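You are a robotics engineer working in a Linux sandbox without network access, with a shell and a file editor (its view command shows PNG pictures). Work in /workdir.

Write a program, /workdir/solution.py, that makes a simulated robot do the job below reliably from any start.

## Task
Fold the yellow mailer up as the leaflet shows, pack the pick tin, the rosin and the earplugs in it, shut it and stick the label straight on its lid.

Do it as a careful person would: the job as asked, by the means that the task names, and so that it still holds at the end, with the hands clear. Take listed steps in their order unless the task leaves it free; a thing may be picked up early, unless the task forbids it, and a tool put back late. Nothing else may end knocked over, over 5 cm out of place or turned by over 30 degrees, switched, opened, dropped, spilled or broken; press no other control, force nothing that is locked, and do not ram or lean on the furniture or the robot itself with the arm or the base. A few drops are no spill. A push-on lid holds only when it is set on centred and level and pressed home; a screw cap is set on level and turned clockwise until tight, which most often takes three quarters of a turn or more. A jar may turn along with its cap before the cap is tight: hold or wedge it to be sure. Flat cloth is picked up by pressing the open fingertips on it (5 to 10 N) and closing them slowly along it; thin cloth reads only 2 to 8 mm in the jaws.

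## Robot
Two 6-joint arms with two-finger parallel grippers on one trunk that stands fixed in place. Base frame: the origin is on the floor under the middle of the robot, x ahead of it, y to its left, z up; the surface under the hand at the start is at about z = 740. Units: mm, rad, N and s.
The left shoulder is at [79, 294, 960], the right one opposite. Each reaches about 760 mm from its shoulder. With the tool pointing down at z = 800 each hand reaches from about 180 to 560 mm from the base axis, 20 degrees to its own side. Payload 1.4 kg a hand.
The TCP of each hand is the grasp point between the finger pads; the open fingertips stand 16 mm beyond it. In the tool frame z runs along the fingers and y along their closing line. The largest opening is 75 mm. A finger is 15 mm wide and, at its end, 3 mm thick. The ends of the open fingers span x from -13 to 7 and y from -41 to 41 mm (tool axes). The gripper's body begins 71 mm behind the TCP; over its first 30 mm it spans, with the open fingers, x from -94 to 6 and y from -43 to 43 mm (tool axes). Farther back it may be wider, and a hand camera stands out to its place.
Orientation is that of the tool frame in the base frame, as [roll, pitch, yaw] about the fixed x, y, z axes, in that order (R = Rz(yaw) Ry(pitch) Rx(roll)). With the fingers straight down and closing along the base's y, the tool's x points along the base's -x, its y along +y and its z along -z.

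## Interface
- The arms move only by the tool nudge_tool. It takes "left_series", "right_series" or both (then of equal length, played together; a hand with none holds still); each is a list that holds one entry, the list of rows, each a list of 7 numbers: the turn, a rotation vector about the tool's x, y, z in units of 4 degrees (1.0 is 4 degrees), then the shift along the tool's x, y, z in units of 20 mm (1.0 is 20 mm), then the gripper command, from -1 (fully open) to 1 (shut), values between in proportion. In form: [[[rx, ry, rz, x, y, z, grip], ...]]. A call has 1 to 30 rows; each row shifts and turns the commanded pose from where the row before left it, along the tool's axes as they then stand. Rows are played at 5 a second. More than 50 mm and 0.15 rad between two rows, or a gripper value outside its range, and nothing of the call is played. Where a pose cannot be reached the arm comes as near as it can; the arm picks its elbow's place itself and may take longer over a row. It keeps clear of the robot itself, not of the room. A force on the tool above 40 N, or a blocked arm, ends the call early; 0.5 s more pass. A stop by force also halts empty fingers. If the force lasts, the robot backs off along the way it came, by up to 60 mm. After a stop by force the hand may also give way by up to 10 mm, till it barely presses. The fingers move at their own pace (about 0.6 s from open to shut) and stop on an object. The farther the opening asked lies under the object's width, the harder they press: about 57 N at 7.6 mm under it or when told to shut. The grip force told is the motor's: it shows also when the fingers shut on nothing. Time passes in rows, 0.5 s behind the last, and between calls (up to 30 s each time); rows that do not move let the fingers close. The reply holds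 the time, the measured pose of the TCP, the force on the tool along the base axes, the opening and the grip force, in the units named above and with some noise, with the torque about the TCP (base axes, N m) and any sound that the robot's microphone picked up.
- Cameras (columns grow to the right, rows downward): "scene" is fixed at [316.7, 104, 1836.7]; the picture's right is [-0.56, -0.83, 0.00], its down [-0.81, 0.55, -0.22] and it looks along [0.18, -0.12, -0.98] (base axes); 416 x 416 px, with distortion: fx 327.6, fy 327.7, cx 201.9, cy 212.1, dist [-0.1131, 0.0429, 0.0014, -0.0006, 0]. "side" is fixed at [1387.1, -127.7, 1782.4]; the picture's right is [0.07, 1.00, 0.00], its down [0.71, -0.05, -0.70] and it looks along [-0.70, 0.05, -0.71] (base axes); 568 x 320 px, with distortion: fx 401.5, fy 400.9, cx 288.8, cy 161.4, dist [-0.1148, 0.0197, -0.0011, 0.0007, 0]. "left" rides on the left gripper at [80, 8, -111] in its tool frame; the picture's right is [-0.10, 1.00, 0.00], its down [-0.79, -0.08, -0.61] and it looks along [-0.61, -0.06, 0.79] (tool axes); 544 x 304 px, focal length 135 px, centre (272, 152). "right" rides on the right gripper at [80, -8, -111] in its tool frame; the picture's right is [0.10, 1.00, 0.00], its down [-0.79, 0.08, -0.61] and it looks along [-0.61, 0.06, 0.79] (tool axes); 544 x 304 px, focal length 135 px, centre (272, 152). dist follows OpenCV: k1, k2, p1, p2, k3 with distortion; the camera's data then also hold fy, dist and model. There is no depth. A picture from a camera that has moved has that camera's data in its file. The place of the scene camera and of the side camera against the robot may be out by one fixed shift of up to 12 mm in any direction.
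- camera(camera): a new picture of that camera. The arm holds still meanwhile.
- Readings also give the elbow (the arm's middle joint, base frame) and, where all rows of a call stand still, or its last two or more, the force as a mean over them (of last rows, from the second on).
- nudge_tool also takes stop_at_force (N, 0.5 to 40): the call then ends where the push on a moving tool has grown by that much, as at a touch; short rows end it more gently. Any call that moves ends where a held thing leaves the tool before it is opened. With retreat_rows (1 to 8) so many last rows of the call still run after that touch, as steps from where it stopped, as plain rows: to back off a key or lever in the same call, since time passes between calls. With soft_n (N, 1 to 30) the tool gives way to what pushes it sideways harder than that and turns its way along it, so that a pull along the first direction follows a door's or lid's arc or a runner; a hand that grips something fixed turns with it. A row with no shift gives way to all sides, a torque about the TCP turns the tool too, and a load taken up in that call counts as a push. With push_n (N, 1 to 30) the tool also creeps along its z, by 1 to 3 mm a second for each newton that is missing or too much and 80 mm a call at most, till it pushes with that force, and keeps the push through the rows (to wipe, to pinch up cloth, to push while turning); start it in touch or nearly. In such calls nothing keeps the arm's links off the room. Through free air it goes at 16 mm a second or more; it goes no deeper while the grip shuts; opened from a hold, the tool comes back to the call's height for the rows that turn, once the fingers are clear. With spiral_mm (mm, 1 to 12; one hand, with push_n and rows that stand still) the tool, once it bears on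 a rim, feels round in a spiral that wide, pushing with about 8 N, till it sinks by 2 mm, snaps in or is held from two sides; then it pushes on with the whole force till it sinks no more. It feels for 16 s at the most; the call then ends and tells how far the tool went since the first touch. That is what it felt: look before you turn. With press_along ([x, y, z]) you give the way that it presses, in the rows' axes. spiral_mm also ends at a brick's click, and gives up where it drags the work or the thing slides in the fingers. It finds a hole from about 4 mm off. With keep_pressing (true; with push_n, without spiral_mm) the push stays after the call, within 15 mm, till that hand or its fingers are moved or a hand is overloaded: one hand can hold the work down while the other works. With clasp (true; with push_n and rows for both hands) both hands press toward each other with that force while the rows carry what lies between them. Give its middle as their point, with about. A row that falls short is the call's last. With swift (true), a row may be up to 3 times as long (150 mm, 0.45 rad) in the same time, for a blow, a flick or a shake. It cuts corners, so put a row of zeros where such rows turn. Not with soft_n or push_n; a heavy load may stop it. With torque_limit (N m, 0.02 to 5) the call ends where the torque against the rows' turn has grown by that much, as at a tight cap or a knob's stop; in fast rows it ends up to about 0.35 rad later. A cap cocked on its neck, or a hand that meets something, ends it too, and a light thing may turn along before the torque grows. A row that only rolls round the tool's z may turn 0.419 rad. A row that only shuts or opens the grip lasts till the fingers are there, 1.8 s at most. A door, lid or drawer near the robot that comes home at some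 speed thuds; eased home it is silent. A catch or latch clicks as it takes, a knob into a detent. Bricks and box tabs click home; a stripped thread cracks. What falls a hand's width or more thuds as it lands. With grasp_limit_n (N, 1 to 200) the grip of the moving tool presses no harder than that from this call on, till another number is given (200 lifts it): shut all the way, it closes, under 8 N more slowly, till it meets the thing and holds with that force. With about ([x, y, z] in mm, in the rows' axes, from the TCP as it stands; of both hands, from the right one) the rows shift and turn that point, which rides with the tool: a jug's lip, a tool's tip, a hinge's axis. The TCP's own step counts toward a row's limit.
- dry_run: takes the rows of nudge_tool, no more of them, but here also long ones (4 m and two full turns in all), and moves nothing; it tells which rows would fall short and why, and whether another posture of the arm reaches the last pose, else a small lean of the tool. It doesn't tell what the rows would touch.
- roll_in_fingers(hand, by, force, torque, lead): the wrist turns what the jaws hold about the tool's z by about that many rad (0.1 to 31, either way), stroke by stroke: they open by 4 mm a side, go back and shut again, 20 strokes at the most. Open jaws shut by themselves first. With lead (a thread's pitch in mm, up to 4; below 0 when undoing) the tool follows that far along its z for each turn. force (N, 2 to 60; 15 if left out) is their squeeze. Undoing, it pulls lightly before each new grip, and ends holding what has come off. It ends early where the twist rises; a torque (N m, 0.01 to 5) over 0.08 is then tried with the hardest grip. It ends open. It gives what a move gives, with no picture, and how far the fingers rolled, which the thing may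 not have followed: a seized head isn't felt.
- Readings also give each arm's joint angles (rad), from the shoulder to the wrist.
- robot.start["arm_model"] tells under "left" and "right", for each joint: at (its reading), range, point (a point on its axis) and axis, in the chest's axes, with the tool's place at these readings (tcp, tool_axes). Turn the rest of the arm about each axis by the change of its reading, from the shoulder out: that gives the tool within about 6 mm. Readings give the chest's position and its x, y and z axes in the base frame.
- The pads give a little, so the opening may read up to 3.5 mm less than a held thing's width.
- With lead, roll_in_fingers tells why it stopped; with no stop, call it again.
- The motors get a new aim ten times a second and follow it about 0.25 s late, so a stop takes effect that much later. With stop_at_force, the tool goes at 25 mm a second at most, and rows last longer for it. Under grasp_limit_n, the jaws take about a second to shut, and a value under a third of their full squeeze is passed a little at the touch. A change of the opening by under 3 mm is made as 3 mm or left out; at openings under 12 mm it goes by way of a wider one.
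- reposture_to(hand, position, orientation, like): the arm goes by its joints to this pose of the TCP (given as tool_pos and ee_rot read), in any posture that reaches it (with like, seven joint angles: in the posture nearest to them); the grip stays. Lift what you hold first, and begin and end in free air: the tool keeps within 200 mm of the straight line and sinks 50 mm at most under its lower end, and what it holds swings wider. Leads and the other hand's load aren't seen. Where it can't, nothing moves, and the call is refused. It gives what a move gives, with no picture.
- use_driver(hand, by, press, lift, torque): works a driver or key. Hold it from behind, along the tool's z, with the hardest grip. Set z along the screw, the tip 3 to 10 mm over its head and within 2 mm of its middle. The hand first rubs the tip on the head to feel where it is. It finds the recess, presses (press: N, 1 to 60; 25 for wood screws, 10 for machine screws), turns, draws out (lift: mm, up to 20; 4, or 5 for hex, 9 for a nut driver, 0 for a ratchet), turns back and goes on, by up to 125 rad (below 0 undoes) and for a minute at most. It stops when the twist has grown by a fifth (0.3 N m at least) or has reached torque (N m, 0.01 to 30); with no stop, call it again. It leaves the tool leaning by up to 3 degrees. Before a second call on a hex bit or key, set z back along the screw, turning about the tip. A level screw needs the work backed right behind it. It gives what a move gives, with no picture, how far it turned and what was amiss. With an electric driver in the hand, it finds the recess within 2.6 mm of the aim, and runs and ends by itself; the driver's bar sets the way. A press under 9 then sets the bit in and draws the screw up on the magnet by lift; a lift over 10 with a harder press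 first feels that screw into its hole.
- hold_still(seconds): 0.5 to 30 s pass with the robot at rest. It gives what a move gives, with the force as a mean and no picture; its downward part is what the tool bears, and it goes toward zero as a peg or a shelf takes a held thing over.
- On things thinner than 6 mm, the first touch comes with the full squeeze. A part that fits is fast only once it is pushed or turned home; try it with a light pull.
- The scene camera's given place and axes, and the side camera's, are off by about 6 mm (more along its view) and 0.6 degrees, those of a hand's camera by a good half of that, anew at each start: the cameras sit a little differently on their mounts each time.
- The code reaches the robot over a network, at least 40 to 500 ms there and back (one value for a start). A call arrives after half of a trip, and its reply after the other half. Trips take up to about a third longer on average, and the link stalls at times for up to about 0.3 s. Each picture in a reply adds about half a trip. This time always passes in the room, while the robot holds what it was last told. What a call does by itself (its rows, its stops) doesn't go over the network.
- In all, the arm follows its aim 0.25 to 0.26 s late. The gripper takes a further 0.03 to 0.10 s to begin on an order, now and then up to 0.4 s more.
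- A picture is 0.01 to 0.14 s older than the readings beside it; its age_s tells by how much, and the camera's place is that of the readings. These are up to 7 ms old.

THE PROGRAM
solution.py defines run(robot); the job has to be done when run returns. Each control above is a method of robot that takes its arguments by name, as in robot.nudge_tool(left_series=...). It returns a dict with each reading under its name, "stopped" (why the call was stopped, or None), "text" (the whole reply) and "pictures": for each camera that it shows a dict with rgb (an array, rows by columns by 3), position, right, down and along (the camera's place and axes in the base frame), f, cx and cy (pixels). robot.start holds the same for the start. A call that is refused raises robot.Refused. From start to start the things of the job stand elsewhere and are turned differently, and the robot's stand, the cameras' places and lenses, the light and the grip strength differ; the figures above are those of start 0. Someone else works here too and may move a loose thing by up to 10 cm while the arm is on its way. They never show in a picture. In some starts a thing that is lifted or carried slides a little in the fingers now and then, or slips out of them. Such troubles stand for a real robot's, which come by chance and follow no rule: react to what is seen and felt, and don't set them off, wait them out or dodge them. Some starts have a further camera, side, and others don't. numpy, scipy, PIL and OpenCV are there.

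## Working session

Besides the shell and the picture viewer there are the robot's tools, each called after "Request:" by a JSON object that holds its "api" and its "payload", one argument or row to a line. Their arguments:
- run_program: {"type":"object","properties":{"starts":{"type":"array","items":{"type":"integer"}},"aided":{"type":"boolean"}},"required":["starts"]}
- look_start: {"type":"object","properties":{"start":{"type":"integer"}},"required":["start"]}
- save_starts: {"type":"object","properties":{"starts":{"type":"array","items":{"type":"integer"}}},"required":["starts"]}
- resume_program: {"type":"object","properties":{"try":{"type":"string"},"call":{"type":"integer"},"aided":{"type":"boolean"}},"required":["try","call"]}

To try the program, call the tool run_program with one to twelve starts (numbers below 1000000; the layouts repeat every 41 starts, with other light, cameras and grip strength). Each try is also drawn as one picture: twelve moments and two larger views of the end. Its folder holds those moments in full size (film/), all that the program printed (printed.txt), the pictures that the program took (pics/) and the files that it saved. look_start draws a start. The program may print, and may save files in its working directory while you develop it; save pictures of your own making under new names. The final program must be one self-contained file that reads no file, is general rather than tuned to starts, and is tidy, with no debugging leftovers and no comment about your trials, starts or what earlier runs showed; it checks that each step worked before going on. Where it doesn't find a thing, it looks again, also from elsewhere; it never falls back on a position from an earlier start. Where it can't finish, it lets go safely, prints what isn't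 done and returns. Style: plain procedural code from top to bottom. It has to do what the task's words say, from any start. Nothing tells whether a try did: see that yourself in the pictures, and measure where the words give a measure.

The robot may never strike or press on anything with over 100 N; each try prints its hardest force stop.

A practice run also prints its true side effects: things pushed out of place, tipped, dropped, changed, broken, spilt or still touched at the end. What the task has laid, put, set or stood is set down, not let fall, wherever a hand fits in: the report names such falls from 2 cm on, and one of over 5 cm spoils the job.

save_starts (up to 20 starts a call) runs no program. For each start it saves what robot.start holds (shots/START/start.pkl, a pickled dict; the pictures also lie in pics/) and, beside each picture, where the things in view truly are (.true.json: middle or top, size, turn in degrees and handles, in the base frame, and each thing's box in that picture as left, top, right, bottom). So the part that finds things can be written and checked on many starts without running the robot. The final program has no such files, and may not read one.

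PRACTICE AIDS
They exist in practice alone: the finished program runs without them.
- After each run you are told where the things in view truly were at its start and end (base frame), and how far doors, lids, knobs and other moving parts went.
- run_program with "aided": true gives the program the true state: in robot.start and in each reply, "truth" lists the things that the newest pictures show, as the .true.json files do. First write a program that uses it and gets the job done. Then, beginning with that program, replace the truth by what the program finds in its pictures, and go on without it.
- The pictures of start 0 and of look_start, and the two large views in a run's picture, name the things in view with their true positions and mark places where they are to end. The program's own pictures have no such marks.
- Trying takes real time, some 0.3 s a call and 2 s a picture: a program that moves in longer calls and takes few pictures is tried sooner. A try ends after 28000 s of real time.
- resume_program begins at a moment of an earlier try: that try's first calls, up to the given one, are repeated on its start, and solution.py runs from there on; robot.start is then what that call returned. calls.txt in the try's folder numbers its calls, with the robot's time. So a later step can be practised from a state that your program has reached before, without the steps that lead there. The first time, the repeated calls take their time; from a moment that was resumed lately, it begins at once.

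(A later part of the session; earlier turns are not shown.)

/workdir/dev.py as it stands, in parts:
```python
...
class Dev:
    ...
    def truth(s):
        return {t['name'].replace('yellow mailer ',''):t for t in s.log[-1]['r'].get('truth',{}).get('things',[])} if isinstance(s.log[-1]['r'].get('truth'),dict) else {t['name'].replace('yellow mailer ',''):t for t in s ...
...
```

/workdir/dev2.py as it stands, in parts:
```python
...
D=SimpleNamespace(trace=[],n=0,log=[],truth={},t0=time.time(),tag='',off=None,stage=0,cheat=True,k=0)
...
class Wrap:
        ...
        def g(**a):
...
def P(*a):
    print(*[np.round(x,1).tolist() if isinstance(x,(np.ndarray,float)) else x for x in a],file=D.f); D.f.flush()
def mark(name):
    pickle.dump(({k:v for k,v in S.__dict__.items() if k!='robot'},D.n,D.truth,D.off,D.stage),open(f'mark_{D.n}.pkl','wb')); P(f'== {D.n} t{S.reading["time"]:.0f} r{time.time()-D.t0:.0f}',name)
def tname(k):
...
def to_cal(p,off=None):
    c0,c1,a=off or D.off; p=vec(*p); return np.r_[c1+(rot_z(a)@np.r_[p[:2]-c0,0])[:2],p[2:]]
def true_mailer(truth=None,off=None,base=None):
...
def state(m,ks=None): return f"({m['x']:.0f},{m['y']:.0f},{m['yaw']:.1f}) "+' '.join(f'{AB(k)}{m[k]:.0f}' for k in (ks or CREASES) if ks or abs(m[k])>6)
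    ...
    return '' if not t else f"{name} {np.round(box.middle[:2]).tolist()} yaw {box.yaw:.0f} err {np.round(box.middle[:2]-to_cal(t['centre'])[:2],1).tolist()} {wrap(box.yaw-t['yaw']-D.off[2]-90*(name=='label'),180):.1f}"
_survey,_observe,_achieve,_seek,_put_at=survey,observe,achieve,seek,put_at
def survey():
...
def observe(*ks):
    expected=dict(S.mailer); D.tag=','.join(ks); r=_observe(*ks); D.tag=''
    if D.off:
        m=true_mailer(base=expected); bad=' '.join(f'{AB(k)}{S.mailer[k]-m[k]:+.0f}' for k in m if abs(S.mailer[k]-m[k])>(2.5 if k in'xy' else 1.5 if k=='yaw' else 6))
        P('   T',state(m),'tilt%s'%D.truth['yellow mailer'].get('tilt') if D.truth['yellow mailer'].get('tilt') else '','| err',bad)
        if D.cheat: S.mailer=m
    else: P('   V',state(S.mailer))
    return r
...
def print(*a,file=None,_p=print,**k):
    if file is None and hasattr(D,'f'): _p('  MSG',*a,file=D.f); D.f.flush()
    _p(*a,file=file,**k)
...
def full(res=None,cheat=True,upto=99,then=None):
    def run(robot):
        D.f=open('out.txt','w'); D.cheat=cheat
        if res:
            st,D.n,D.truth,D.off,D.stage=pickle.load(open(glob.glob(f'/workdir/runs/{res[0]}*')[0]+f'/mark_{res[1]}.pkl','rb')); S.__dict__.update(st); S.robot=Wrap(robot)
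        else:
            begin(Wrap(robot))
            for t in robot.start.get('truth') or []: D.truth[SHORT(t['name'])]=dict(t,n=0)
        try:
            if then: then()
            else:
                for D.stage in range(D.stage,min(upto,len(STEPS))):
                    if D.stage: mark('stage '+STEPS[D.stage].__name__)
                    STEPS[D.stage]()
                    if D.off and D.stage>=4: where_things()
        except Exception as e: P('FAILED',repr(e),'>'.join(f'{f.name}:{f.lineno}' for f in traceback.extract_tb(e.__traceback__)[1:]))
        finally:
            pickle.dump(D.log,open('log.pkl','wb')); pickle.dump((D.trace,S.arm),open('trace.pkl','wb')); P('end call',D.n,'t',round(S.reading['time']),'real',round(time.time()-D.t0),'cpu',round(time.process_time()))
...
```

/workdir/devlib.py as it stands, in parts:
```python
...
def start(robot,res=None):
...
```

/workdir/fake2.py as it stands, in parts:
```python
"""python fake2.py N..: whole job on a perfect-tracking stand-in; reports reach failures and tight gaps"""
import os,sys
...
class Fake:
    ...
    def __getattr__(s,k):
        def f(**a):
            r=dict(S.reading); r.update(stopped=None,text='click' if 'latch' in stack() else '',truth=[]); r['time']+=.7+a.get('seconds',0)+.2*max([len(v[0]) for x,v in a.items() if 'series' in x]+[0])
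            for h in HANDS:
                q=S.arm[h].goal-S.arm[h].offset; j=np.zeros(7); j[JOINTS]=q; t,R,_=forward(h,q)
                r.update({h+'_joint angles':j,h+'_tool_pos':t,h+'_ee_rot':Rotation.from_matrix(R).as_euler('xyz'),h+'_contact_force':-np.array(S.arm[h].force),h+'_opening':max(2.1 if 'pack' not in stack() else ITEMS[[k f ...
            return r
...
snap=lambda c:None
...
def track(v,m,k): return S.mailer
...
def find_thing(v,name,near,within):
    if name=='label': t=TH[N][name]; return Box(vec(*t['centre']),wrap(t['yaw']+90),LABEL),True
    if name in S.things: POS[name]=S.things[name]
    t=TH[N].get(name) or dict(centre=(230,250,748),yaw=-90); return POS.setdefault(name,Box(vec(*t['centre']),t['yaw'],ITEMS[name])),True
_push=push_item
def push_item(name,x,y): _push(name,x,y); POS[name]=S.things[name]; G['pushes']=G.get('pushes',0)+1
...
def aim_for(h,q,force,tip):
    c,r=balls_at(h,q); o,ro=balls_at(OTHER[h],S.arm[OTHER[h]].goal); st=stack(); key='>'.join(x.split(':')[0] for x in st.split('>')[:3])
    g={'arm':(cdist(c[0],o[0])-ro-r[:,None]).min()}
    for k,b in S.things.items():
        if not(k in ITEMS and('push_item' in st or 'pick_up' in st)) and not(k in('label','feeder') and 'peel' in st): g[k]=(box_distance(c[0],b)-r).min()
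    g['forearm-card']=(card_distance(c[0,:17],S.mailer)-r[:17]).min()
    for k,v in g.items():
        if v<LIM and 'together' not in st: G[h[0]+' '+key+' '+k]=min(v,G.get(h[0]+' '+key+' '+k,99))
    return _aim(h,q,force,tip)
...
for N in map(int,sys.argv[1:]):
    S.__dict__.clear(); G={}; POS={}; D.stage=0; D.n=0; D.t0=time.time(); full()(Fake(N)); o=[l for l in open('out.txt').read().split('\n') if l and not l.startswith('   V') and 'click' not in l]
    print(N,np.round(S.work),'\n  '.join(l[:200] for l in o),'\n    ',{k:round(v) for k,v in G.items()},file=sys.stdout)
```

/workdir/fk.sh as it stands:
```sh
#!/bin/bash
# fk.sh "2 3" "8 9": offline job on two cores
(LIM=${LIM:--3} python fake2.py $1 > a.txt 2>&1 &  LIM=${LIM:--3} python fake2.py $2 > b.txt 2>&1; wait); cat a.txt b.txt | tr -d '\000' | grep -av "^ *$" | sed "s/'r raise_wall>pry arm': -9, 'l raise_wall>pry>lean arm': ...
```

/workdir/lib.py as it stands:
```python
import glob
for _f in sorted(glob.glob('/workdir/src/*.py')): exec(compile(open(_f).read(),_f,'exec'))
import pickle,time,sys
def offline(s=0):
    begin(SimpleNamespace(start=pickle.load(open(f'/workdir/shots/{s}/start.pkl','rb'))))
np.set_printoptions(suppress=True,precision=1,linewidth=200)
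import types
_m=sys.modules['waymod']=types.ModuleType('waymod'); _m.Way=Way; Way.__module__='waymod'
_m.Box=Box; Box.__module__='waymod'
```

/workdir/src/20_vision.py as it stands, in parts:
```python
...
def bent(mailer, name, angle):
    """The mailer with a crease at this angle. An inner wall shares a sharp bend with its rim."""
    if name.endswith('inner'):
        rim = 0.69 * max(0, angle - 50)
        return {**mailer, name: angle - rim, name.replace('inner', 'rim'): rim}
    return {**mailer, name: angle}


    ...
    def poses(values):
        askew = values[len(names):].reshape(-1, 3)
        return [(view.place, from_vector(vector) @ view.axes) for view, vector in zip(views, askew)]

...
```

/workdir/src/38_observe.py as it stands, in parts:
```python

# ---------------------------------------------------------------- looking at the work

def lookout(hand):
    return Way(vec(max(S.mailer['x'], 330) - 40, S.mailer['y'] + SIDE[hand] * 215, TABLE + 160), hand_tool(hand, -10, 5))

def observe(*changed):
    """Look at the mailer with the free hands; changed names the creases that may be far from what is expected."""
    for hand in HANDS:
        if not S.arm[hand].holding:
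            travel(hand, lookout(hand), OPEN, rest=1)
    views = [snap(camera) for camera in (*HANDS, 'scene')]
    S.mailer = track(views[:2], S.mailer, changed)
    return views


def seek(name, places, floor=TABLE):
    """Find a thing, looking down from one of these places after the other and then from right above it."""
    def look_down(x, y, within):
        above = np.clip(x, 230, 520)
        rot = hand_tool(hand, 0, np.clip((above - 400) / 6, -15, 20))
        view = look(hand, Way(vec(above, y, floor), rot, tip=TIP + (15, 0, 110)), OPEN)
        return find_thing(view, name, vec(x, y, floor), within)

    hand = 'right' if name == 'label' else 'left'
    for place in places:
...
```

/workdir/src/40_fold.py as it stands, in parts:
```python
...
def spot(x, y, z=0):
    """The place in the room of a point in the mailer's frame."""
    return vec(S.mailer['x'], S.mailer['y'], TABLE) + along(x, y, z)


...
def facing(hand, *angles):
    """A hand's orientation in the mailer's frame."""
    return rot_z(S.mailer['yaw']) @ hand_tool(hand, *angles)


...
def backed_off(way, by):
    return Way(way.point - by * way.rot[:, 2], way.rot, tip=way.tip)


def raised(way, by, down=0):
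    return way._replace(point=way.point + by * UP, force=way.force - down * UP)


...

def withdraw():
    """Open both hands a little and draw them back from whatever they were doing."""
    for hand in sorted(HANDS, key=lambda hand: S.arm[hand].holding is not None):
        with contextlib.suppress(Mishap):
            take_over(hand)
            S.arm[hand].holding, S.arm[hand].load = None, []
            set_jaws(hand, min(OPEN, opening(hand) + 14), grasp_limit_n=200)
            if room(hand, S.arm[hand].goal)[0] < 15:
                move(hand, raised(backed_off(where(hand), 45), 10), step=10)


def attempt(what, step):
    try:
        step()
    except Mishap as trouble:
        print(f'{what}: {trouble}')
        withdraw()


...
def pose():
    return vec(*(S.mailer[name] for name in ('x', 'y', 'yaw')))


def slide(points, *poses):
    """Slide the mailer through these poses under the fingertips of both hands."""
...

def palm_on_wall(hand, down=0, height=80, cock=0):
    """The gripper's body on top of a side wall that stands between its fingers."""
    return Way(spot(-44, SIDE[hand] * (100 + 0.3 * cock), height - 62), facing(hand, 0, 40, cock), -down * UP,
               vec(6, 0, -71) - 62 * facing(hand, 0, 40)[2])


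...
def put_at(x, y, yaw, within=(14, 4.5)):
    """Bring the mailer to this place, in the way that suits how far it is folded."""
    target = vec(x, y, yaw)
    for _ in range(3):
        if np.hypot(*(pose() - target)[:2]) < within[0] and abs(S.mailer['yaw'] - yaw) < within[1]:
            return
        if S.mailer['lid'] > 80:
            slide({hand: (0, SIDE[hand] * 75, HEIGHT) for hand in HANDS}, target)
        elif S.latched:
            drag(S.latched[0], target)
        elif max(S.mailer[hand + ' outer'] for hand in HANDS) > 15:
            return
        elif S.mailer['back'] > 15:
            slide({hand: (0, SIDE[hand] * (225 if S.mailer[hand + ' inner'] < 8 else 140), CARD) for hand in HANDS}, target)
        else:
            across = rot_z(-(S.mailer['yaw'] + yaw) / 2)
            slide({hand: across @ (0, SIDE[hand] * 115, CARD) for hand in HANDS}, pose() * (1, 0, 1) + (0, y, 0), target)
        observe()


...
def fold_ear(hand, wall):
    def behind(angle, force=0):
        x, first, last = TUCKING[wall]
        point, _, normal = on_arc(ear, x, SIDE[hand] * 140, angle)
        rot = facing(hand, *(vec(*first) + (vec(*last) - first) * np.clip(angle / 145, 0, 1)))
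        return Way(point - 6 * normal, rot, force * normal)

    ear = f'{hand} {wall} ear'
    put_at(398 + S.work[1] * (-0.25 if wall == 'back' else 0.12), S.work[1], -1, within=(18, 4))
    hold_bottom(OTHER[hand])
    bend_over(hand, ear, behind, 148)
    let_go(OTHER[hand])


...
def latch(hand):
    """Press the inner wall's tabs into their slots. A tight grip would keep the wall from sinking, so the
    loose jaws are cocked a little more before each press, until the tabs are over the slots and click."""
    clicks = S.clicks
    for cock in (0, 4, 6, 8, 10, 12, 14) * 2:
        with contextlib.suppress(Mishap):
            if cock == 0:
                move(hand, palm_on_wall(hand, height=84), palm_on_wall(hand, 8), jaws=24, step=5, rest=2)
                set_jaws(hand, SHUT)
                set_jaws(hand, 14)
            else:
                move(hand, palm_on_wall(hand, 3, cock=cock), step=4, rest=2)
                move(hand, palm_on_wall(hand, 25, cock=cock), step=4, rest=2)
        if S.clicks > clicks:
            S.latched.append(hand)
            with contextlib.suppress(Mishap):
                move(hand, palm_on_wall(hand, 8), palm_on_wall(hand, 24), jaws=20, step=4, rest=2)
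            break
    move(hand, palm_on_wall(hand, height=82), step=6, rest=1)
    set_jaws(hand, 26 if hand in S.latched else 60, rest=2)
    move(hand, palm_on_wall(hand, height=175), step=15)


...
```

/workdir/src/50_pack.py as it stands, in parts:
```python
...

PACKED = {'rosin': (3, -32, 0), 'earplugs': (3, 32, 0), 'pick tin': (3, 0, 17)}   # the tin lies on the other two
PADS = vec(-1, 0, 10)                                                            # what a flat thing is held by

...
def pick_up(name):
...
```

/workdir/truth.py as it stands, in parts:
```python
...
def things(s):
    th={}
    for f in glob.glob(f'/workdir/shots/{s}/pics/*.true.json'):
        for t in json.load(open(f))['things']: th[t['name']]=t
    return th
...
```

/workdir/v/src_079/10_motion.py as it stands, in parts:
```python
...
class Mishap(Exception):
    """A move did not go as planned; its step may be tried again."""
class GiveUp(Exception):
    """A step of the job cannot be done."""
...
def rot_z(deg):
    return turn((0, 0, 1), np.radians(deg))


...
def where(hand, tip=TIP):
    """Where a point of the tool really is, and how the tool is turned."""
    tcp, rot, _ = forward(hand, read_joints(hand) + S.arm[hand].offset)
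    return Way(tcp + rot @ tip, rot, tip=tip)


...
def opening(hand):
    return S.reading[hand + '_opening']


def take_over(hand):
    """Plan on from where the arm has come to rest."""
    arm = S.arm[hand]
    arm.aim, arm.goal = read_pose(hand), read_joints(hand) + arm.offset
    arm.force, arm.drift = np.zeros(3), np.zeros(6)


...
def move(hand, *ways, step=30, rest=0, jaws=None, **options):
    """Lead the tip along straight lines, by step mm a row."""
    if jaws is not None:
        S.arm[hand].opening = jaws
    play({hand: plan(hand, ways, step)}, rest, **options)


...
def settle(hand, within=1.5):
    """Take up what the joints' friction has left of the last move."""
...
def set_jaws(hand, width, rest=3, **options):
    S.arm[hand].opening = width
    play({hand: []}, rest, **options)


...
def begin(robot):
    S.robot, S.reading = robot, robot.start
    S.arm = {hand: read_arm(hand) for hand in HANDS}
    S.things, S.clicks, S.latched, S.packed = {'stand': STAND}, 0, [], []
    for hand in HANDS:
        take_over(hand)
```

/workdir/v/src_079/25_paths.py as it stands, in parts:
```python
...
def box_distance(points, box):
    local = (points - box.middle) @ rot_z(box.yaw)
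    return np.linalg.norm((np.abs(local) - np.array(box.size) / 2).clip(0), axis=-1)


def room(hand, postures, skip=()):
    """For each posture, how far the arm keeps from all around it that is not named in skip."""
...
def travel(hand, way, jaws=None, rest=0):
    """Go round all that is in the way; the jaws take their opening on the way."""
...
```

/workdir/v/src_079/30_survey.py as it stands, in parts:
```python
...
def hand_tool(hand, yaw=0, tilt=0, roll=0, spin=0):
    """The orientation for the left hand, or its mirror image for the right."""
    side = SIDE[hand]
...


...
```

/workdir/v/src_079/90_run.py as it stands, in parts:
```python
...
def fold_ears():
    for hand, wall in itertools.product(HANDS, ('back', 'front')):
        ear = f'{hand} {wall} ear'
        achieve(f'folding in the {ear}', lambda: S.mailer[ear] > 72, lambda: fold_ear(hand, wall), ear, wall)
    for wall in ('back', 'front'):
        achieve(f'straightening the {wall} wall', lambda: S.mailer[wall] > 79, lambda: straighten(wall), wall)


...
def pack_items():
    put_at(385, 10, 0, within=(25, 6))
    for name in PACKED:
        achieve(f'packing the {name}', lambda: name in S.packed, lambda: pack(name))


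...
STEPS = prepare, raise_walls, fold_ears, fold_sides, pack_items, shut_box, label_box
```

View /workdir/v/leaflet.png

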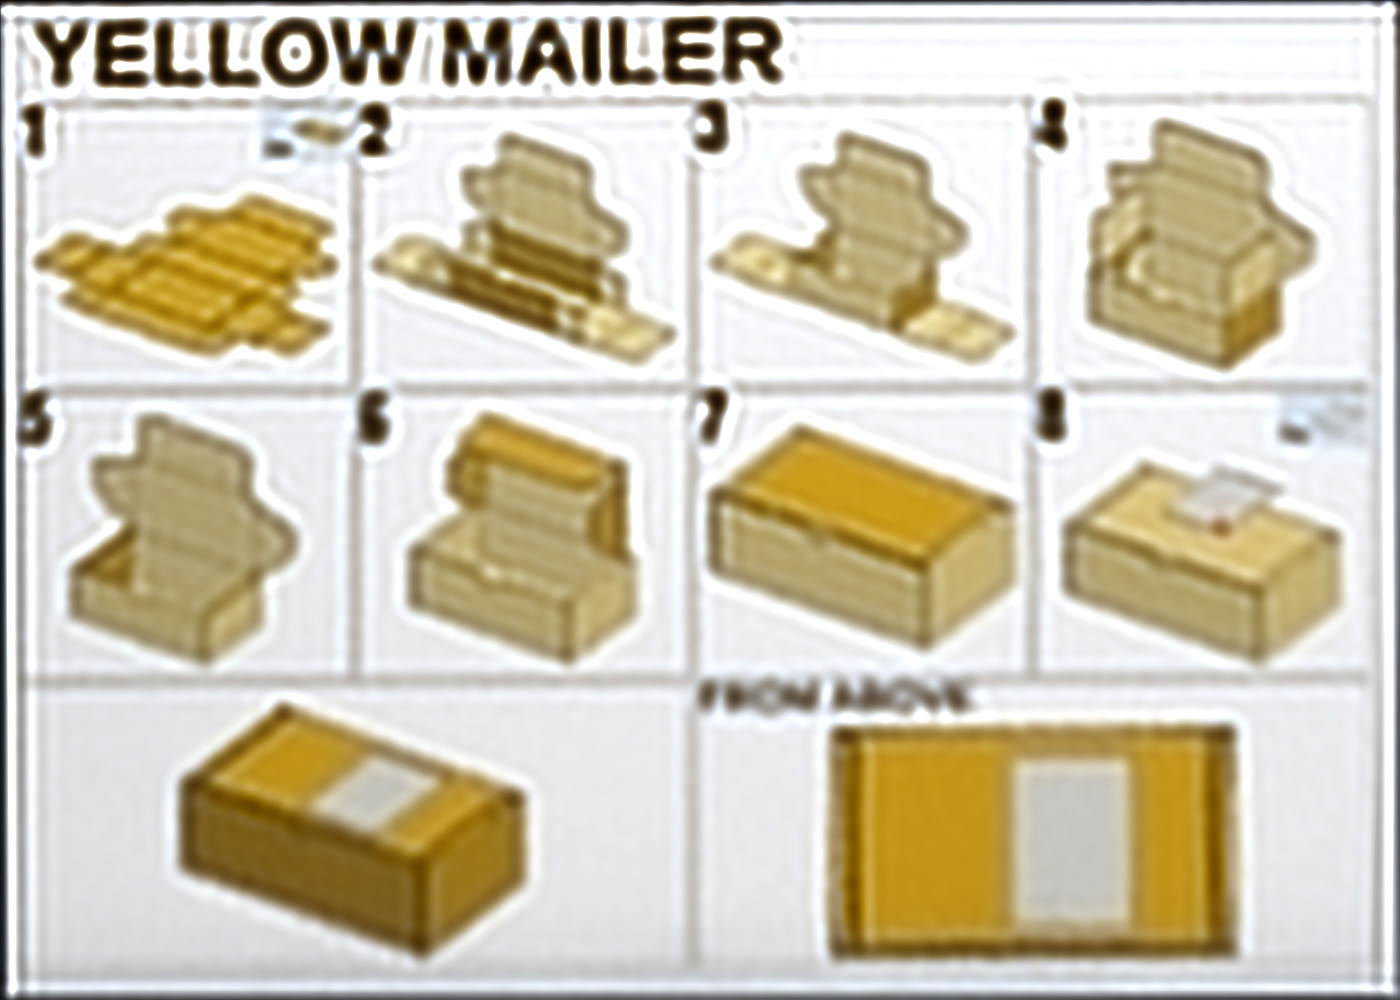

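View /workdir/v/m.png

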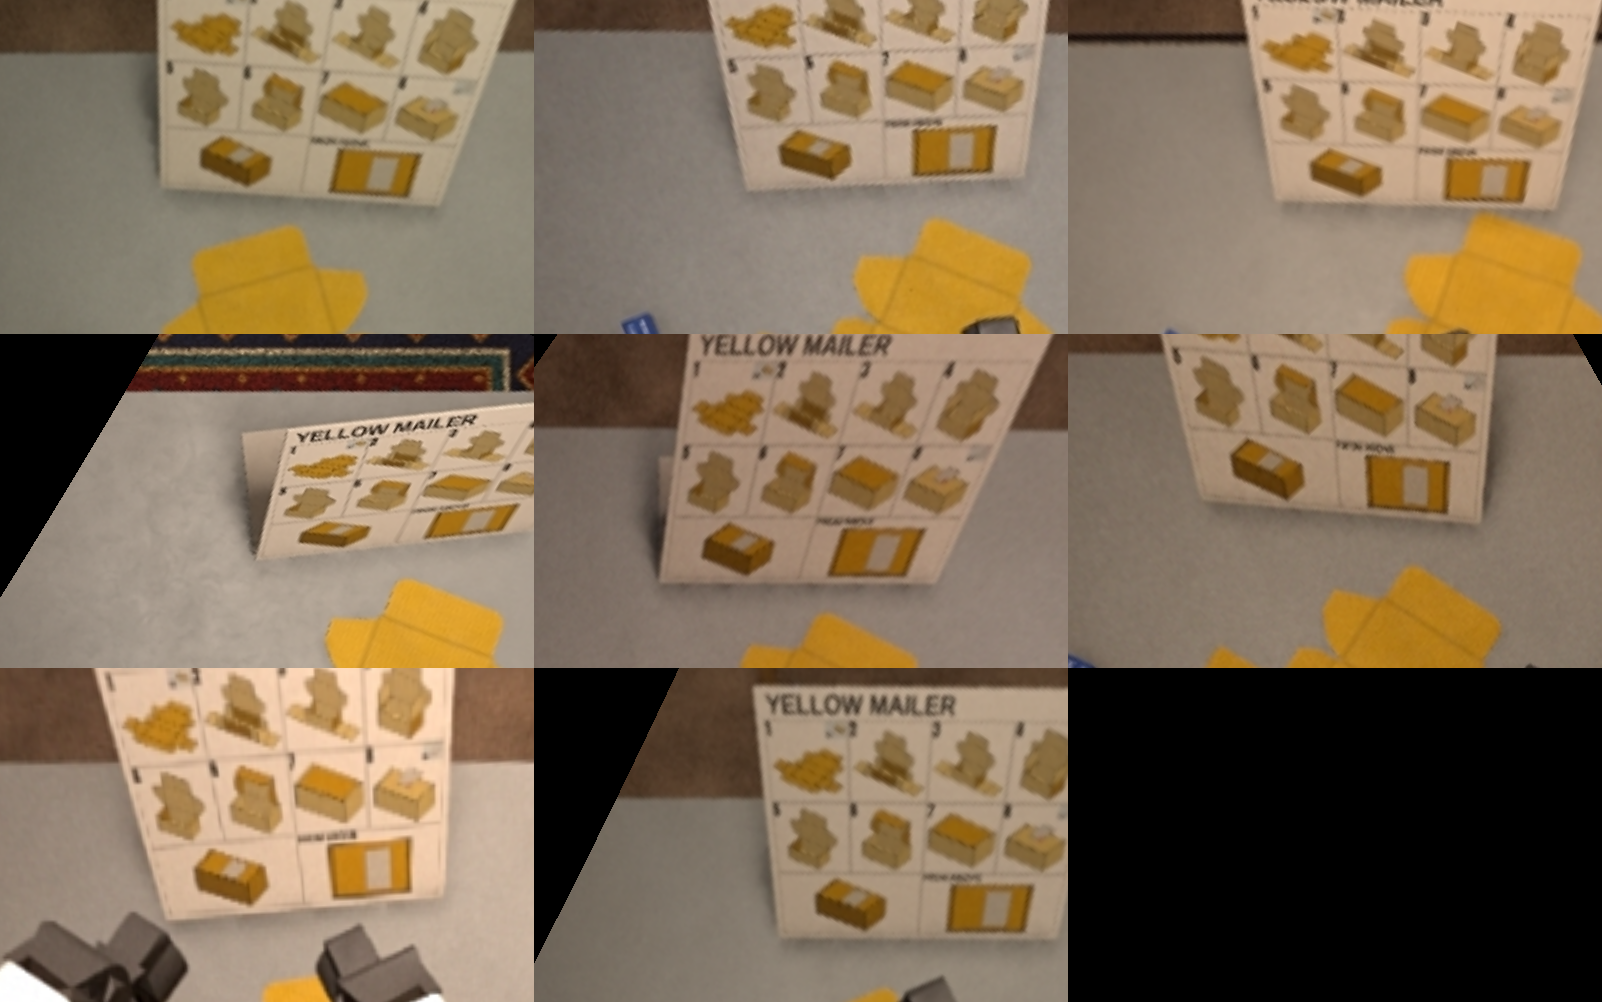

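```bash
cd /workdir && cat > ed.py <<'EOF'
def sub(f,a,b,n=1):
    f=f if '.' in f else __import__('glob').glob(f'/workdir/src/{f}*')[0]
    s=open(f).read(); assert s.count(a)>=1,(f,a); open(f,'w').write(s.replace(a,b) if n==0 else s.replace(a,b,n))
def put(f,name,new):
    """replace top-level function name by new text"""
    import re
    f=f if '.' in f else __import__('glob').glob(f'/workdir/src/{f}*')[0]
    s=open(f).read(); m=re.search(r'^def '+name+r'\(.*?(?=^\S|\Z)',s,re.S|re.M); assert m,name
    tail=m[0][len(m[0].rstrip('\n')):]
    open(f,'w').write(s[:m.start()]+(new.strip('\n')+tail if new else '')+s[m.end():])
EOF
python - <<'EOF'
from ed import *
put('38','lookout','''
LOOKOUTS = (0, 215, 160, -10, 20), (-60, 240, 190, -25, 5), (20, 260, 200, -15, 10)   # x, y, z, yaw, tilt


def lookout(hand, number=0):
    x, y, z, *angles = LOOKOUTS[number]
    return Way(vec(np.clip(S.mailer['x'], 345, 430) + x, S.mailer['y'] + SIDE[hand] * y, TABLE + z), hand_tool(hand, *angles))
''')
put('38','observe','''
def observe(*changed):
    """Look at the mailer with both hands; changed names the creases that may be far from what is expected.
    As long as the views do not bear out what is made of them, look from elsewhere too."""
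    S.views, best = [], (0, None)
    for number in range(len(LOOKOUTS)):
        for hand in HANDS:
            attempt('looking', lambda: travel(hand, lookout(hand, number), None if S.arm[hand].load else OPEN, rest=1))
        S.views += [snap(hand) for hand in HANDS]
        snap('scene')
        doubted = [name for name in CREASES if S.mailer[name] > 10 and not name.endswith('rim')] * (number > 0)
        mailer = track(S.views, S.mailer, list(dict.fromkeys([*changed, *doubted])))
        best = max(best, (agreement(S.views, mailer), mailer), key=lambda pair: pair[0])
        if best[0] > 0.6:
            break
    if best[0] < 0.4:
        raise GiveUp('the mailer is not to be seen as it should be')
    S.mailer = best[1]
''')
sub('38',"# ---------------------------------------------------------------- looking at the work\n\nLOOKOUTS","# ---------------------------------------------------------------- looking at the work\n\nLOOKOUTS")
put('40','withdraw','''
def withdraw():
    """Draw both hands back from whatever they were doing; one that carries nothing opens a little first."""
    for hand in sorted(HANDS, key=lambda hand: S.arm[hand].holding is not None):
        with contextlib.suppress(Mishap):
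            take_over(hand)
            S.arm[hand].holding = None
            if not S.arm[hand].load:
                set_jaws(hand, min(OPEN, opening(hand) + 14), grasp_limit_n=200)
            if room(hand, S.arm[hand].goal)[0] < 15:
                move(hand, raised(backed_off(where(hand), 45), 10), step=10)
''')
sub('40',"""    move(hand, palm_on_wall(hand, height=82), step=6, rest=1)
""","""    else:
        S.mailer = bent({**S.mailer, hand + ' outer': 51}, hand + ' inner', 113)
    move(hand, palm_on_wall(hand, height=82), step=6, rest=1)
""")
sub('50',"PACKED = {'rosin': (3, -32, 0), 'earplugs': (3, 32, 0), 'pick tin': (3, 0, 17)}   # the tin lies on the other two\nPADS = vec(-1, 0, 10)                                                            # what",
"PACKED = {'pick tin': (3, -28, 0), 'rosin': (3, 35, 0), 'earplugs': (3, -20, 16)}   # the earplugs lie on the tin\nPADS = vec(-1, 0, 10)                                                               # what")
put('50','pack','''
def check_held(name):
    if abs(opening('left') - ITEMS[name][1] + 1) > 4.5:
        S.arm['left'].load = []
        raise Mishap(f'the {name} is not in the fingers')


def set_down(name, place, height):
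    move('left', raised(place, 8), step=10)
    move('left', raised(place, 0, down=1.5), step=3, rest=2)
    set_jaws('left', ITEMS[name][1] + 12, grasp_limit_n=200)
    S.arm['left'].load = []
    move('left', raised(place, 10), raised(place, height), step=12)


def pack(name):
    if not S.arm['left'].load:
        pick_up(name)
    check_held(name)
    x, y, z = PACKED[name]
    place = Way(spot(x, y, CARD + z + 10.5), facing('left', 0, 28), tip=PADS)
    travel('left', raised(place, 92 - z), rest=1)
    settle('left')
    snap('left')
    check_held(name)
    set_down(name, place, 95 - z)
    snap('left')


def lies_in_box(name):
    floor = spot(0, 0, CARD + PACKED[name][2])
    boxes = [find_thing(view, name, floor, 60)[0] for view in S.views]
    places = [rot_z(-S.mailer['yaw']) @ (box.middle - floor) for box in boxes if box]
    return not S.arm['left'].load and any(abs(x) < 35 and abs(y) < 75 for x, y, _ in places)
''')
sub('90',"lambda: name in S.packed","lambda: lies_in_box(name)")
sub('10',"S.things, S.clicks, S.latched, S.packed = {'stand': STAND}, 0, [], []","S.things, S.clicks, S.latched = {'stand': STAND}, 0, []")
open('src/90_run.py','a').write('''

def run(robot):
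    begin(robot)
    for number, step in enumerate(STEPS):
        try:
            step()
        except (GiveUp, Mishap, robot.Refused) as trouble:
            print(f'Stopped: {trouble}. Not done:', ', '.join(left.__name__.replace('_', ' ') for left in STEPS[number:]))
            withdraw()
            return
''')
sub('dev2.py',"_survey,_observe,_achieve,_seek,_put_at=survey,observe,achieve,seek,put_at","""_survey,_observe,_achieve,_seek,_put_at,_agreement,_lies=survey,observe,achieve,seek,put_at,agreement,lies_in_box
def agreement(v,m): D.q=getattr(D,'q',[])+[round(_agreement(v,m),2)]; return D.q[-1]
def lies_in_box(name):
    r=_lies(name)
    if not D.off or name not in D.truth: return r
    m=true_mailer(); p=rot_z(-m['yaw'])@(to_cal(D.truth[name]['centre'])-(m['x'],m['y'],TABLE)); t=abs(p[0])<40 and abs(p[1])<80 and p[2]<50
    if t or r: P('   in box',name,p,'tilt',D.truth[name].get('tilt'),'seen',r)
    return t if D.cheat else r""")
sub('dev2.py',"expected=dict(S.mailer); D.tag=','.join(ks); r=_observe(*ks); D.tag=''","""expected=dict(S.mailer); D.tag=','.join(ks); D.q=[]; r=None
    try: _observe(*ks)
    except GiveUp:
        if not(D.cheat and D.off): raise
    D.tag=''""")
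sub('dev2.py',"'| err',bad)","'|',*D.q,bad)")
sub('dev2.py',"else: P('   V',state(S.mailer))","else: P('   V',state(S.mailer),*D.q)")
sub('dev2.py',"{k:v for k,v in S.__dict__.items() if k!='robot'}","{k:v for k,v in S.__dict__.items() if k!='robot'}")
sub('fake2.py',"ITEMS[[k for k in PACKED if k not in S.packed][0]][1]","ITEMS[[k for k in PACKED if k not in DONE][0]][1]")
sub('fake2.py',"_push=push_item","""_pack=pack
def pack(name): _pack(name); DONE.append(name)
def lies_in_box(name): return name in DONE
_push=push_item""")
sub('fake2.py',"G={}; POS={};","G={}; POS={}; DONE=[];")
sub('fake2.py',"    for k,v in g.items():\n","    if q[2]<0.75: G[h[0]+' '+key+' STRETCH']=min(q[2]*100,G.get(h[0]+' '+key+' STRETCH',99))\n    for k,v in g.items():\n")
EOF
cat > build.py <<'EOF'
import glob
s=''.join(open(f).read() for f in sorted(glob.glob('/workdir/src/*.py')))
s=''.join(l for l in s.splitlines(True) if not l.strip().startswith("snap('"))
open('/workdir/final.py','w').write(s); print(s.count('\n'),'lines; longest',max(map(len,s.split('\n'))))
EOF
./fk.sh "26 3" "12 14"
```

```text
26 [385. 101.] end call 448 t 1171 real 18 cpu 18 
     {'pushes': 3, 'l make_room>push_item STRETCH': 51, 'l attempt>raise_wall>put_at STRETCH': 20, 'r attempt>raise_wall>put_at STRETCH': 64, 'r attempt>raise_wall>pry arm': -9, 'l attempt>raise_wall>pry arm': -9}
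3 [385.   0.] end call 425 t 1130 real 18 cpu 35 
     {'pushes': 3, 'l make_room>push_item>hold STRETCH': 19, 'l make_room>push_item STRETCH': 38, 'l attempt>raise_wall>put_at STRETCH': 6, 'attempt>raise_wall>put_at SLACK': 14, 'r attempt>raise_wall>pry arm': -9, 'l attempt>raise_wall>pry arm': -9,
12 [345.  34.] end call 423 t 1105 real 17 cpu 17 
     {'pushes': 3, 'r attempt>raise_wall>pry arm': -9, 'l attempt>raise_wall>pry arm': -9, 'l attempt>fold_ear>bend_over STRETCH': 70}
raising the back wall: the left hand cannot reach [452.  62. 743.]
14 [385.   0.]   MSG raising the back wall: the left hand cannot reach [452.  62. 743.]
  end call 425 t 1111 real 17 cpu 34 
     {'pushes': 3, 'l attempt>raise_wall>put_at STRETCH': 6, 'attempt>raise_wall>put_at SLACK': 8, 'l attempt>withdraw STRETCH': 17, 'l observe>attempt><lambda STRETCH': 33, 'r attempt>raise_wall>pry arm': -9, 'l attempt>raise_wall>pry arm': -9, 'l a
```

```bash
cd /workdir && python - <<'EOF'
from ed import *
sub('40',"""            across = rot_z(-(S.mailer['yaw'] + yaw) / 2)
            slide({hand: across @ (0, SIDE[hand] * 115, CARD) for hand in HANDS}, pose() * (1, 0, 1) + (0, y, 0), target)
""","""            poses = pose() * (1, 0, 1) + (0, y, 0), target
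            slide(handy_points(pose(), *poses), *poses)
""")
sub('40',"def palm_on_wall(",'''def handy_points(*poses):
    """A point of the flat blank for each hand, such that both stay apart and within easy reach in these poses."""
    points = [*itertools.product((-35, 0, 35), range(-225, 226, 30), [CARD]),
              *itertools.product((-105, 95, 160), (-70, 0, 70), [CARD])]
    paths = np.array([[rot_z(yaw) @ point + (x, y, TABLE) for x, y, yaw in poses] for point in points])
    cramped = 3 * (270 - paths[..., 0]).clip(0) + 5 * (90 - box_distance(paths, S.things['feeder'])).clip(0)
    left, right = ((np.linalg.norm(paths - (60, side * 300, TABLE), axis=-1).clip(380) + cramped).max(axis=1)
                   for side in SIDE.values())
    apart = (paths[:, None, :, 1] - paths[None, :, :, 1]).min(axis=-1)
    cost = np.maximum.outer(left, right) + 0.1 * np.add.outer(left, right) + 5 * (220 - apart).clip(0) + 0.02 * apart
    return {hand: points[index] for hand, index in zip(HANDS, np.unravel_index(cost.argmin(), cost.shape))}


def palm_on_wall(''')
EOF
cat > fk.sh <<'EOF'
#!/bin/bash
# fk.sh "2 3" "8 9": offline job on two cores
(LIM=${LIM:--3} python fake2.py $1 > a.txt 2>&1 &  LIM=${LIM:--3} python fake2.py $2 > b.txt 2>&1; wait); cat a.txt b.txt | tr -d '\000' | grep -av "^ *$" | sed "s/attempt>//g; s/'[lr] raise_wall>pry[a-z>]* arm': -9,\? \?//g; s/'l [a-z_>]* forearm-card': -[0-9]*,\? \?//g; s/'//g; s/real [0-9]* cpu [0-9]*//" | cut -c1-330 | uniq
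EOF
./fk.sh "26 3 7 19 1 4 6 8 9 10" "14 11 13 15 16 17 18 20 21 22"
```

```text
26 [385. 101.] end call 448 t 1170  
     {pushes: 3, l make_room>push_item STRETCH: 51, raise_wall>put_at SLACK: 7, }
3 [385.   0.] end call 425 t 1126  
     {pushes: 3, l make_room>push_item>hold STRETCH: 19, l make_room>push_item STRETCH: 38, raise_wall>put_at SLACK: 6, l fold_ear>bend_over STRETCH: 69}
7 [385.   0.] end call 424 t 1119  
     {pushes: 3, raise_wall>put_at SLACK: 7, l fold_ear>bend_over STRETCH: 69}
19 [372.  80.] end call 459 t 1183  
     {pushes: 3, raise_wall>put_at SLACK: 6, }
1 [385.  23.] end call 414 t 1093  
     {pushes: 3, raise_wall>put_at SLACK: 7, raise_wall>pinch SLACK: 7, l fold_ear>bend_over STRETCH: 68}
4 [385.  29.] end call 412 t 1087  
     {pushes: 3, raise_wall>pinch SLACK: 4, l fold_ear>bend_over STRETCH: 69}
6 [345.   0.] end call 423 t 1110  
     {pushes: 3, l fold_ear>bend_over STRETCH: 69}
8 [385.   0.] end call 425 t 1122  
     {pushes: 3, raise_wall>put_at SLACK: 6, l fold_ear>bend_over STRETCH: 69}
9 [345.   0.] end call 422 t 1105  
     {pushes: 3, l fold_ear>bend_over STRETCH: 69}
10 [345.  10.] end call 424 t 1119  
     {pushes: 3, make_room>push_item>hold SLACK: 11, make_room>push_item SLACK: 11, raise_wall>put_at SLACK: 5, l fold_ear>bend_over STRETCH: 69}
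14 [385.   0.] end call 425 t 1114  
     {pushes: 3, raise_wall>put_at SLACK: 7, l fold_ear>bend_over STRETCH: 69}
11 [345.   0.] end call 422 t 1110  
     {pushes: 3, l fold_ear>bend_over STRETCH: 69}
13 [345.   0.] end call 423 t 1111  
     {pushes: 3, raise_wall>put_at SLACK: 6, l fold_ear>bend_over STRETCH: 69}
15 [368.  50.] end call 458 t 1173  
     {pushes: 3, raise_wall>put_at SLACK: 5, l fold_ear>bend_over STRETCH: 75}
16 [380.   0.] end call 423 t 1116  
     {pushes: 3, raise_wall>put_at SLACK: 8, l fold_ear>bend_over STRETCH: 69}
17 [385.   0.] end call 423 t 1105  
     {pushes: 3, raise_wall>put_at SLACK: 7, l fold_ear>bend_over STRETCH: 69}
18 [385.   0.] end call 401 t 1066  
     {pushes: 1, raise_wall>put_at SLACK: 7, l fold_ear>bend_over STRETCH: 69}
20 [363.  41.] end call 430 t 1122  
     {pushes: 3, l fold_ear>bend_over STRETCH: 73}
21 [385.   0.] end call 425 t 1115  
     {pushes: 3, l make_room>push_item>hold STRETCH: 71, raise_wall>put_at SLACK: 6, l fold_ear>bend_over STRETCH: 69}
22 [385.   0.] end call 421 t 1096  
     {pushes: 3, l fold_ear>bend_over STRETCH: 69}
```

```bash
cd /workdir && python - <<'EOF'
from ed import *
sub('90',"for hand, wall in itertools.product(HANDS, ('back', 'front')):","for wall, hand in itertools.product(('back', 'front'), HANDS):")
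sub('40',"put_at(398 + S.work[1] * (-0.25 if wall == 'back' else 0.12), S.work[1], -1, within=(18, 4))","put_at(388 - 0.2 * S.work[1] if wall == 'back' else 400 + 0.12 * S.work[1], S.work[1], -1, within=(18, 4))")
EOF
./fk.sh "26" "19"; cat solution.py
```

```text
26 [385. 101.] end call 430 t 1137  
     {pushes: 3, l make_room>push_item STRETCH: 51, raise_wall>put_at SLACK: 7, }
19 [372.  80.] end call 441 t 1150  
     {pushes: 3, raise_wall>put_at SLACK: 6, }
exec(open('/workdir/dev2.py').read())
run=full()
```

Request:
{"api": "run_program", "payload": {
  "starts": [26,3,12,14,0,2,5,7,19,1,10,18],
  "aided": true
}}

```text
start 26: the program ran to its end; ended at 1778 s after 920 calls; force stops 2, the hardest at 40 N; side effects: none; picture: runs/081_start26/film.png
truly, at the start (base frame, mm): yellow mailer middle [444.0, -20.0, 742.0], turned -123.0 degrees; pick tin middle [369.0, 296.0, 748.0], turned -77.0 degrees; yellow mailer inside top [448.0, -22.0, 743.0], turned -123.0 degrees; rosin middle [569.0, 385.0, 748.0], turned 156.0 degrees; earplugs middle [475.0, 286.0, 748.0], turned -92.0 degrees; label middle [461.0, -295.0, 815.0], turned -118.0 degrees; label feeder middle [494.0, -313.0, 777.0], turned -118.0 degrees; yellow mailer right inner wall middle [325.0, -206.0, 742.0], turned to -0.0 degrees (shut 90.0, open 0.0); yellow mailer right wall top middle [346.0, -172.0, 742.0], turned to -0.0 degrees (shut 90.0, open 0.0); yellow mailer right outer wall middle [368.0, -138.0, 742.0], turned to 0.0 degrees (shut 90.0, open 0.0); yellow mailer right back ear middle [455.0, -178.0, 742.0], turned to -0.0 degrees (shut 90.0, open 0.0); yellow mailer right lid wing middle [539.0, -224.0, 742.0], turned to -0.0 degrees (shut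 90.0, open 0.0); yellow mailer right front ear middle [296.0, -75.0, 742.0], turned to -0.0 degrees (shut 90.0, open 0.0)
truly, at the end (base frame, mm): yellow mailer middle [483.0, 22.0, 741.0], turned -104.0 degrees; pick tin middle [470.0, -4.0, 751.0], turned -14.0 degrees; yellow mailer inside top [486.0, 21.0, 743.0], turned -104.0 degrees; rosin middle [492.0, 62.0, 751.0], turned 165.0 degrees; earplugs middle [466.0, 4.0, 768.0], turned 167.0 degrees; label middle [461.0, -295.0, 815.0], turned -118.0 degrees; yellow mailer right wall top middle [458.0, -75.0, 815.0], turned to 92.2 degrees (shut 90.0, open 0.0); yellow mailer right lid wing middle [455.0, -65.0, 824.0], turned to 91.5 degrees (shut 90.0, open 0.0); yellow mailer left lid wing middle [500.0, 114.0, 824.0], turned to 88.6 degrees (shut 90.0, open 0.0); yellow mailer left wall top middle [507.0, 120.0, 816.0], turned to 80.0 degrees (shut 90.0, open 0.0); yellow mailer right outer wall middle [457.0, -78.0, 779.0], turned to 89.7 degrees (shut 90.0, open 0.0); yellow mailer right back ear middle [489.0, -82.0, 777.0], turned to 89.5 degrees (shut 90.0, open 0.0); yellow mailer right inner wall middle [459.0, -71.0, 779.0], turned to 87.2 degrees (shut 90.0, open 0.0); yellow mailer left front ear middle [476.0, 127.0, 777.0], turned to 89.5 degrees (shut 90.0, open 0.0); yellow mailer right front ear middle [427.0, -67.0, 777.0], turned to 89.5 degrees (shut 90.0, open 0.0); label feeder middle [494.0, -313.0, 777.0], turned -118.0 degrees
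truly, parts that move: yellow mailer right inner wall turns from 90 (shut) to 0 (open) degrees: -0 at the start, -0 to 137.2 on the way, 87.2 at the end; yellow mailer right wall top turns from 90 (shut) to 0 (open) degrees: -0 at the start, -3 to 92.7 on the way, 92.2 at the end; yellow mailer right outer wall turns from 90 (shut) to 0 (open) degrees: 0 at the start, 0 to 90.4 on the way, 89.7 at the end; yellow mailer right back ear turns from 90 (shut) to 0 (open) degrees: -0 at the start, -1.1 to 156.1 on the way, 89.5 at the end; yellow mailer right lid wing turns from 90 (shut) to 0 (open) degrees: -0 at the start, -0 to 154.2 on the way, 91.5 at the end; yellow mailer right front ear turns from 90 (shut) to 0 (open) degrees: -0 at the start, -24 to 147.4 on the way, 89.5 at the end; yellow mailer left front ear turns from 90 (shut) to 0 (open) degrees: -0 at the start, -1.2 to 152.6 on the way, 89.5 at the end; yellow mailer front wall turns from 90 (shut) to 0 (open) degrees: -0 at the start, -0.4 to 143 on the way, 90.8 at the end
raising the back wall: stopped in row 4 (left hand): the force on the tool passed its limit at 40 N (the readings are from after the stop); the commanded pose is now the measured one

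start 3: the program ran to its end; ended at 1779 s after 888 calls; force stops 0; side effects: none; picture: runs/081_start3/film.png
truly, at the start (base frame, mm): yellow mailer middle [464.0, -165.0, 741.0], turned -112.0 degrees; pick tin middle [383.0, 191.0, 748.0], turned -86.0 degrees; yellow mailer inside top [468.0, -167.0, 743.0], turned -112.0 degrees; rosin middle [593.0, 224.0, 748.0], turned 21.0 degrees; earplugs middle [485.0, 150.0, 748.0], turned -80.0 degrees; label middle [455.0, -516.0, 815.0], turned -103.0 degrees; yellow mailer right front ear middle [329.0, -247.0, 741.0], turned to -0.0 degrees (shut 90.0, open 0.0); yellow mailer right outer wall middle [412.0, -296.0, 741.0], turned to -0.0 degrees (shut 90.0, open 0.0); yellow mailer right wall top middle [397.0, -333.0, 741.0], turned to 0.0 degrees (shut 90.0, open 0.0); yellow mailer right inner wall middle [382.0, -370.0, 741.0], turned to 0.0 degrees (shut 90.0, open 0.0); yellow mailer front wall middle [375.0, -129.0, 741.0], turned to 0.0 degrees (shut 90.0, open 0.0); yellow mailer right back ear middle [505.0, -318.0, 741.0], turned to 0.0 degrees (shut 90.0, open 0.0); yellow mailer back wall middle [553.0, -201.0, 741.0], turned to -0.0 degrees (shut 90.0, open 0.0); yellow mailer left front ear middle [423.0, -13.0, 741.0], turned to -0.0 degrees (shut 90.0, open 0.0); yellow mailer right lid wing middle [596.0, -347.0, 741.0], turned to 0.0 degrees (shut 90.0, open 0.0); yellow mailer left outer wall middle [517.0, -35.0, 741.0], turned to -0.0 degrees (shut 90.0, open 0.0)
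truly, at the end (base frame, mm): yellow mailer middle [411.0, -114.0, 741.0], turned -73.0 degrees; pick tin middle [423.0, -125.0, 751.0], turned 19.0 degrees; yellow mailer inside top [415.0, -113.0, 743.0], turned -73.0 degrees; rosin middle [413.0, -72.0, 751.0], turned 17.0 degrees; earplugs middle [423.0, -127.0, 768.0], turned 18.0 degrees; label middle [429.0, -133.0, 848.0], turned -74.0 degrees; yellow mailer right wall top middle [439.0, -210.0, 816.0], turned to 87.5 degrees (shut 90.0, open 0.0); yellow mailer right lid wing middle [431.0, -202.0, 824.0], turned to 94.5 degrees (shut 90.0, open 0.0); yellow mailer left wall top middle [382.0, -18.0, 816.0], turned to 84.9 degrees (shut 90.0, open 0.0); yellow mailer right front ear middle [409.0, -219.0, 777.0], turned to 89.5 degrees (shut 90.0, open 0.0); yellow mailer left lid wing middle [380.0, -28.0, 824.0], turned to 91.1 degrees (shut 90.0, open 0.0); yellow mailer right outer wall middle [440.0, -213.0, 779.0], turned to 89.6 degrees (shut 90.0, open 0.0); yellow mailer right inner wall middle [438.0, -207.0, 779.0], turned to 91.9 degrees (shut 90.0, open 0.0); yellow mailer left back ear middle [413.0, -9.0, 777.0], turned to 89.5 degrees (shut 90.0, open 0.0); yellow mailer right back ear middle [470.0, -201.0, 777.0], turned to 89.5 degrees (shut 90.0, open 0.0); yellow mailer left outer wall middle [381.0, -15.0, 779.0], turned to 89.7 degrees (shut 90.0, open 0.0)
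truly, parts that move: yellow mailer right front ear turns from 90 (shut) to 0 (open) degrees: -0 at the start, -24 to 147.9 on the way, 89.5 at the end; yellow mailer right outer wall turns from 90 (shut) to 0 (open) degrees: -0 at the start, -0.7 to 90.4 on the way, 89.6 at the end; yellow mailer right wall top turns from 90 (shut) to 0 (open) degrees: 0 at the start, -2 to 88.8 on the way, 87.5 at the end; yellow mailer right inner wall turns from 90 (shut) to 0 (open) degrees: 0 at the start, 0 to 136 on the way, 91.9 at the end; yellow mailer front wall turns from 90 (shut) to 0 (open) degrees: 0 at the start, 0 to 143.4 on the way, 91 at the end; yellow mailer right back ear turns from 90 (shut) to 0 (open) degrees: 0 at the start, -1.1 to 147.8 on the way, 89.5 at the end; yellow mailer back wall turns from 90 (shut) to 0 (open) degrees: -0 at the start, -0 to 142.5 on the way, 91 at the end; yellow mailer left front ear turns from 90 (shut) to 0 (open) degrees: -0 at the start, -1.2 to 145.8 on the way, 89.5 at the end
raising the back wall: the left hand cannot reach [533. 144. 790.]
raising the front wall: a pose was out of reach
packing the pick tin: the pick tin is not in the fingers
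shutting the lid: stopped in row 9 (left hand): the arm was blocked (hand on something outside); the commanded pose is now the measured one

start 12: the program ran to its end; ended at 436 s after 256 calls; force stops 0; side effects: none; picture: runs/081_start12/film.png
truly, at the start (base frame, mm): yellow mailer middle [334.0, 1.0, 741.0], turned -89.0 degrees; pick tin middle [260.0, 361.0, 748.0], turned -108.0 degrees; yellow mailer inside top [338.0, 1.0, 743.0], turned -89.0 degrees; rosin middle [469.0, 374.0, 748.0], turned -80.0 degrees; earplugs middle [374.0, 350.0, 748.0], turned -97.0 degrees; label middle [342.0, -362.0, 815.0], turned -102.0 degrees; yellow mailer left inner wall middle [330.0, 221.0, 741.0], turned to 0.0 degrees (shut 90.0, open 0.0); yellow mailer left wall top middle [330.0, 181.0, 741.0], turned to 0.0 degrees (shut 90.0, open 0.0); yellow mailer front wall middle [238.0, -1.0, 741.0], turned to 0.0 degrees (shut 90.0, open 0.0); yellow mailer right front ear middle [241.0, -128.0, 741.0], turned to -0.0 degrees (shut 90.0, open 0.0); yellow mailer left outer wall middle [331.0, 141.0, 741.0], turned to -0.0 degrees (shut 90.0, open 0.0); yellow mailer right outer wall middle [336.0, -140.0, 741.0], turned to -0.0 degrees (shut 90.0, open 0.0); yellow mailer left back ear middle [426.0, 129.0, 741.0], turned to 0.0 degrees (shut 90.0, open 0.0); yellow mailer right wall top middle [337.0, -180.0, 741.0], turned to 0.0 degrees (shut 90.0, open 0.0); yellow mailer back wall middle [430.0, 2.0, 741.0], turned to -0.0 degrees (shut 90.0, open 0.0); yellow mailer left front ear middle [237.0, 125.0, 741.0], turned to -0.0 degrees (shut 90.0, open 0.0)
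truly, at the end (base frame, mm): yellow mailer middle [376.0, 25.0, 741.0], turned -72.0 degrees; pick tin middle [314.0, 389.0, 748.0], turned -93.0 degrees; yellow mailer inside top [380.0, 26.0, 743.0], turned -72.0 degrees; rosin middle [523.0, 391.0, 748.0], turned -88.0 degrees; earplugs middle [428.0, 388.0, 748.0], turned -95.0 degrees; label middle [342.0, -362.0, 815.0], turned -102.0 degrees; yellow mailer left lid wing middle [425.0, 166.0, 869.0], turned to -13.3 degrees (shut 90.0, open 0.0); yellow mailer left back ear middle [396.0, 164.0, 777.0], turned to 9.4 degrees (shut 90.0, open 0.0); yellow mailer right front ear middle [322.0, -117.0, 760.0], turned to 43.8 degrees (shut 90.0, open 0.0); yellow mailer right lid wing middle [492.0, -64.0, 870.0], turned to 0.1 degrees (shut 90.0, open 0.0); yellow mailer right wall top middle [431.0, -147.0, 742.0], turned to -0.0 degrees (shut 90.0, open 0.0); yellow mailer right inner wall middle [443.0, -185.0, 742.0], turned to 0.0 degrees (shut 90.0, open 0.0); yellow mailer left inner wall middle [309.0, 235.0, 742.0], turned to 0.0 degrees (shut 90.0, open 0.0); yellow mailer left wall top middle [321.0, 197.0, 742.0], turned to -0.0 degrees (shut 90.0, open 0.0); yellow mailer right outer wall middle [419.0, -109.0, 742.0], turned to 0.0 degrees (shut 90.0, open 0.0); yellow mailer left outer wall middle [333.0, 159.0, 742.0], turned to 0.0 degrees (shut 90.0, open 0.0)
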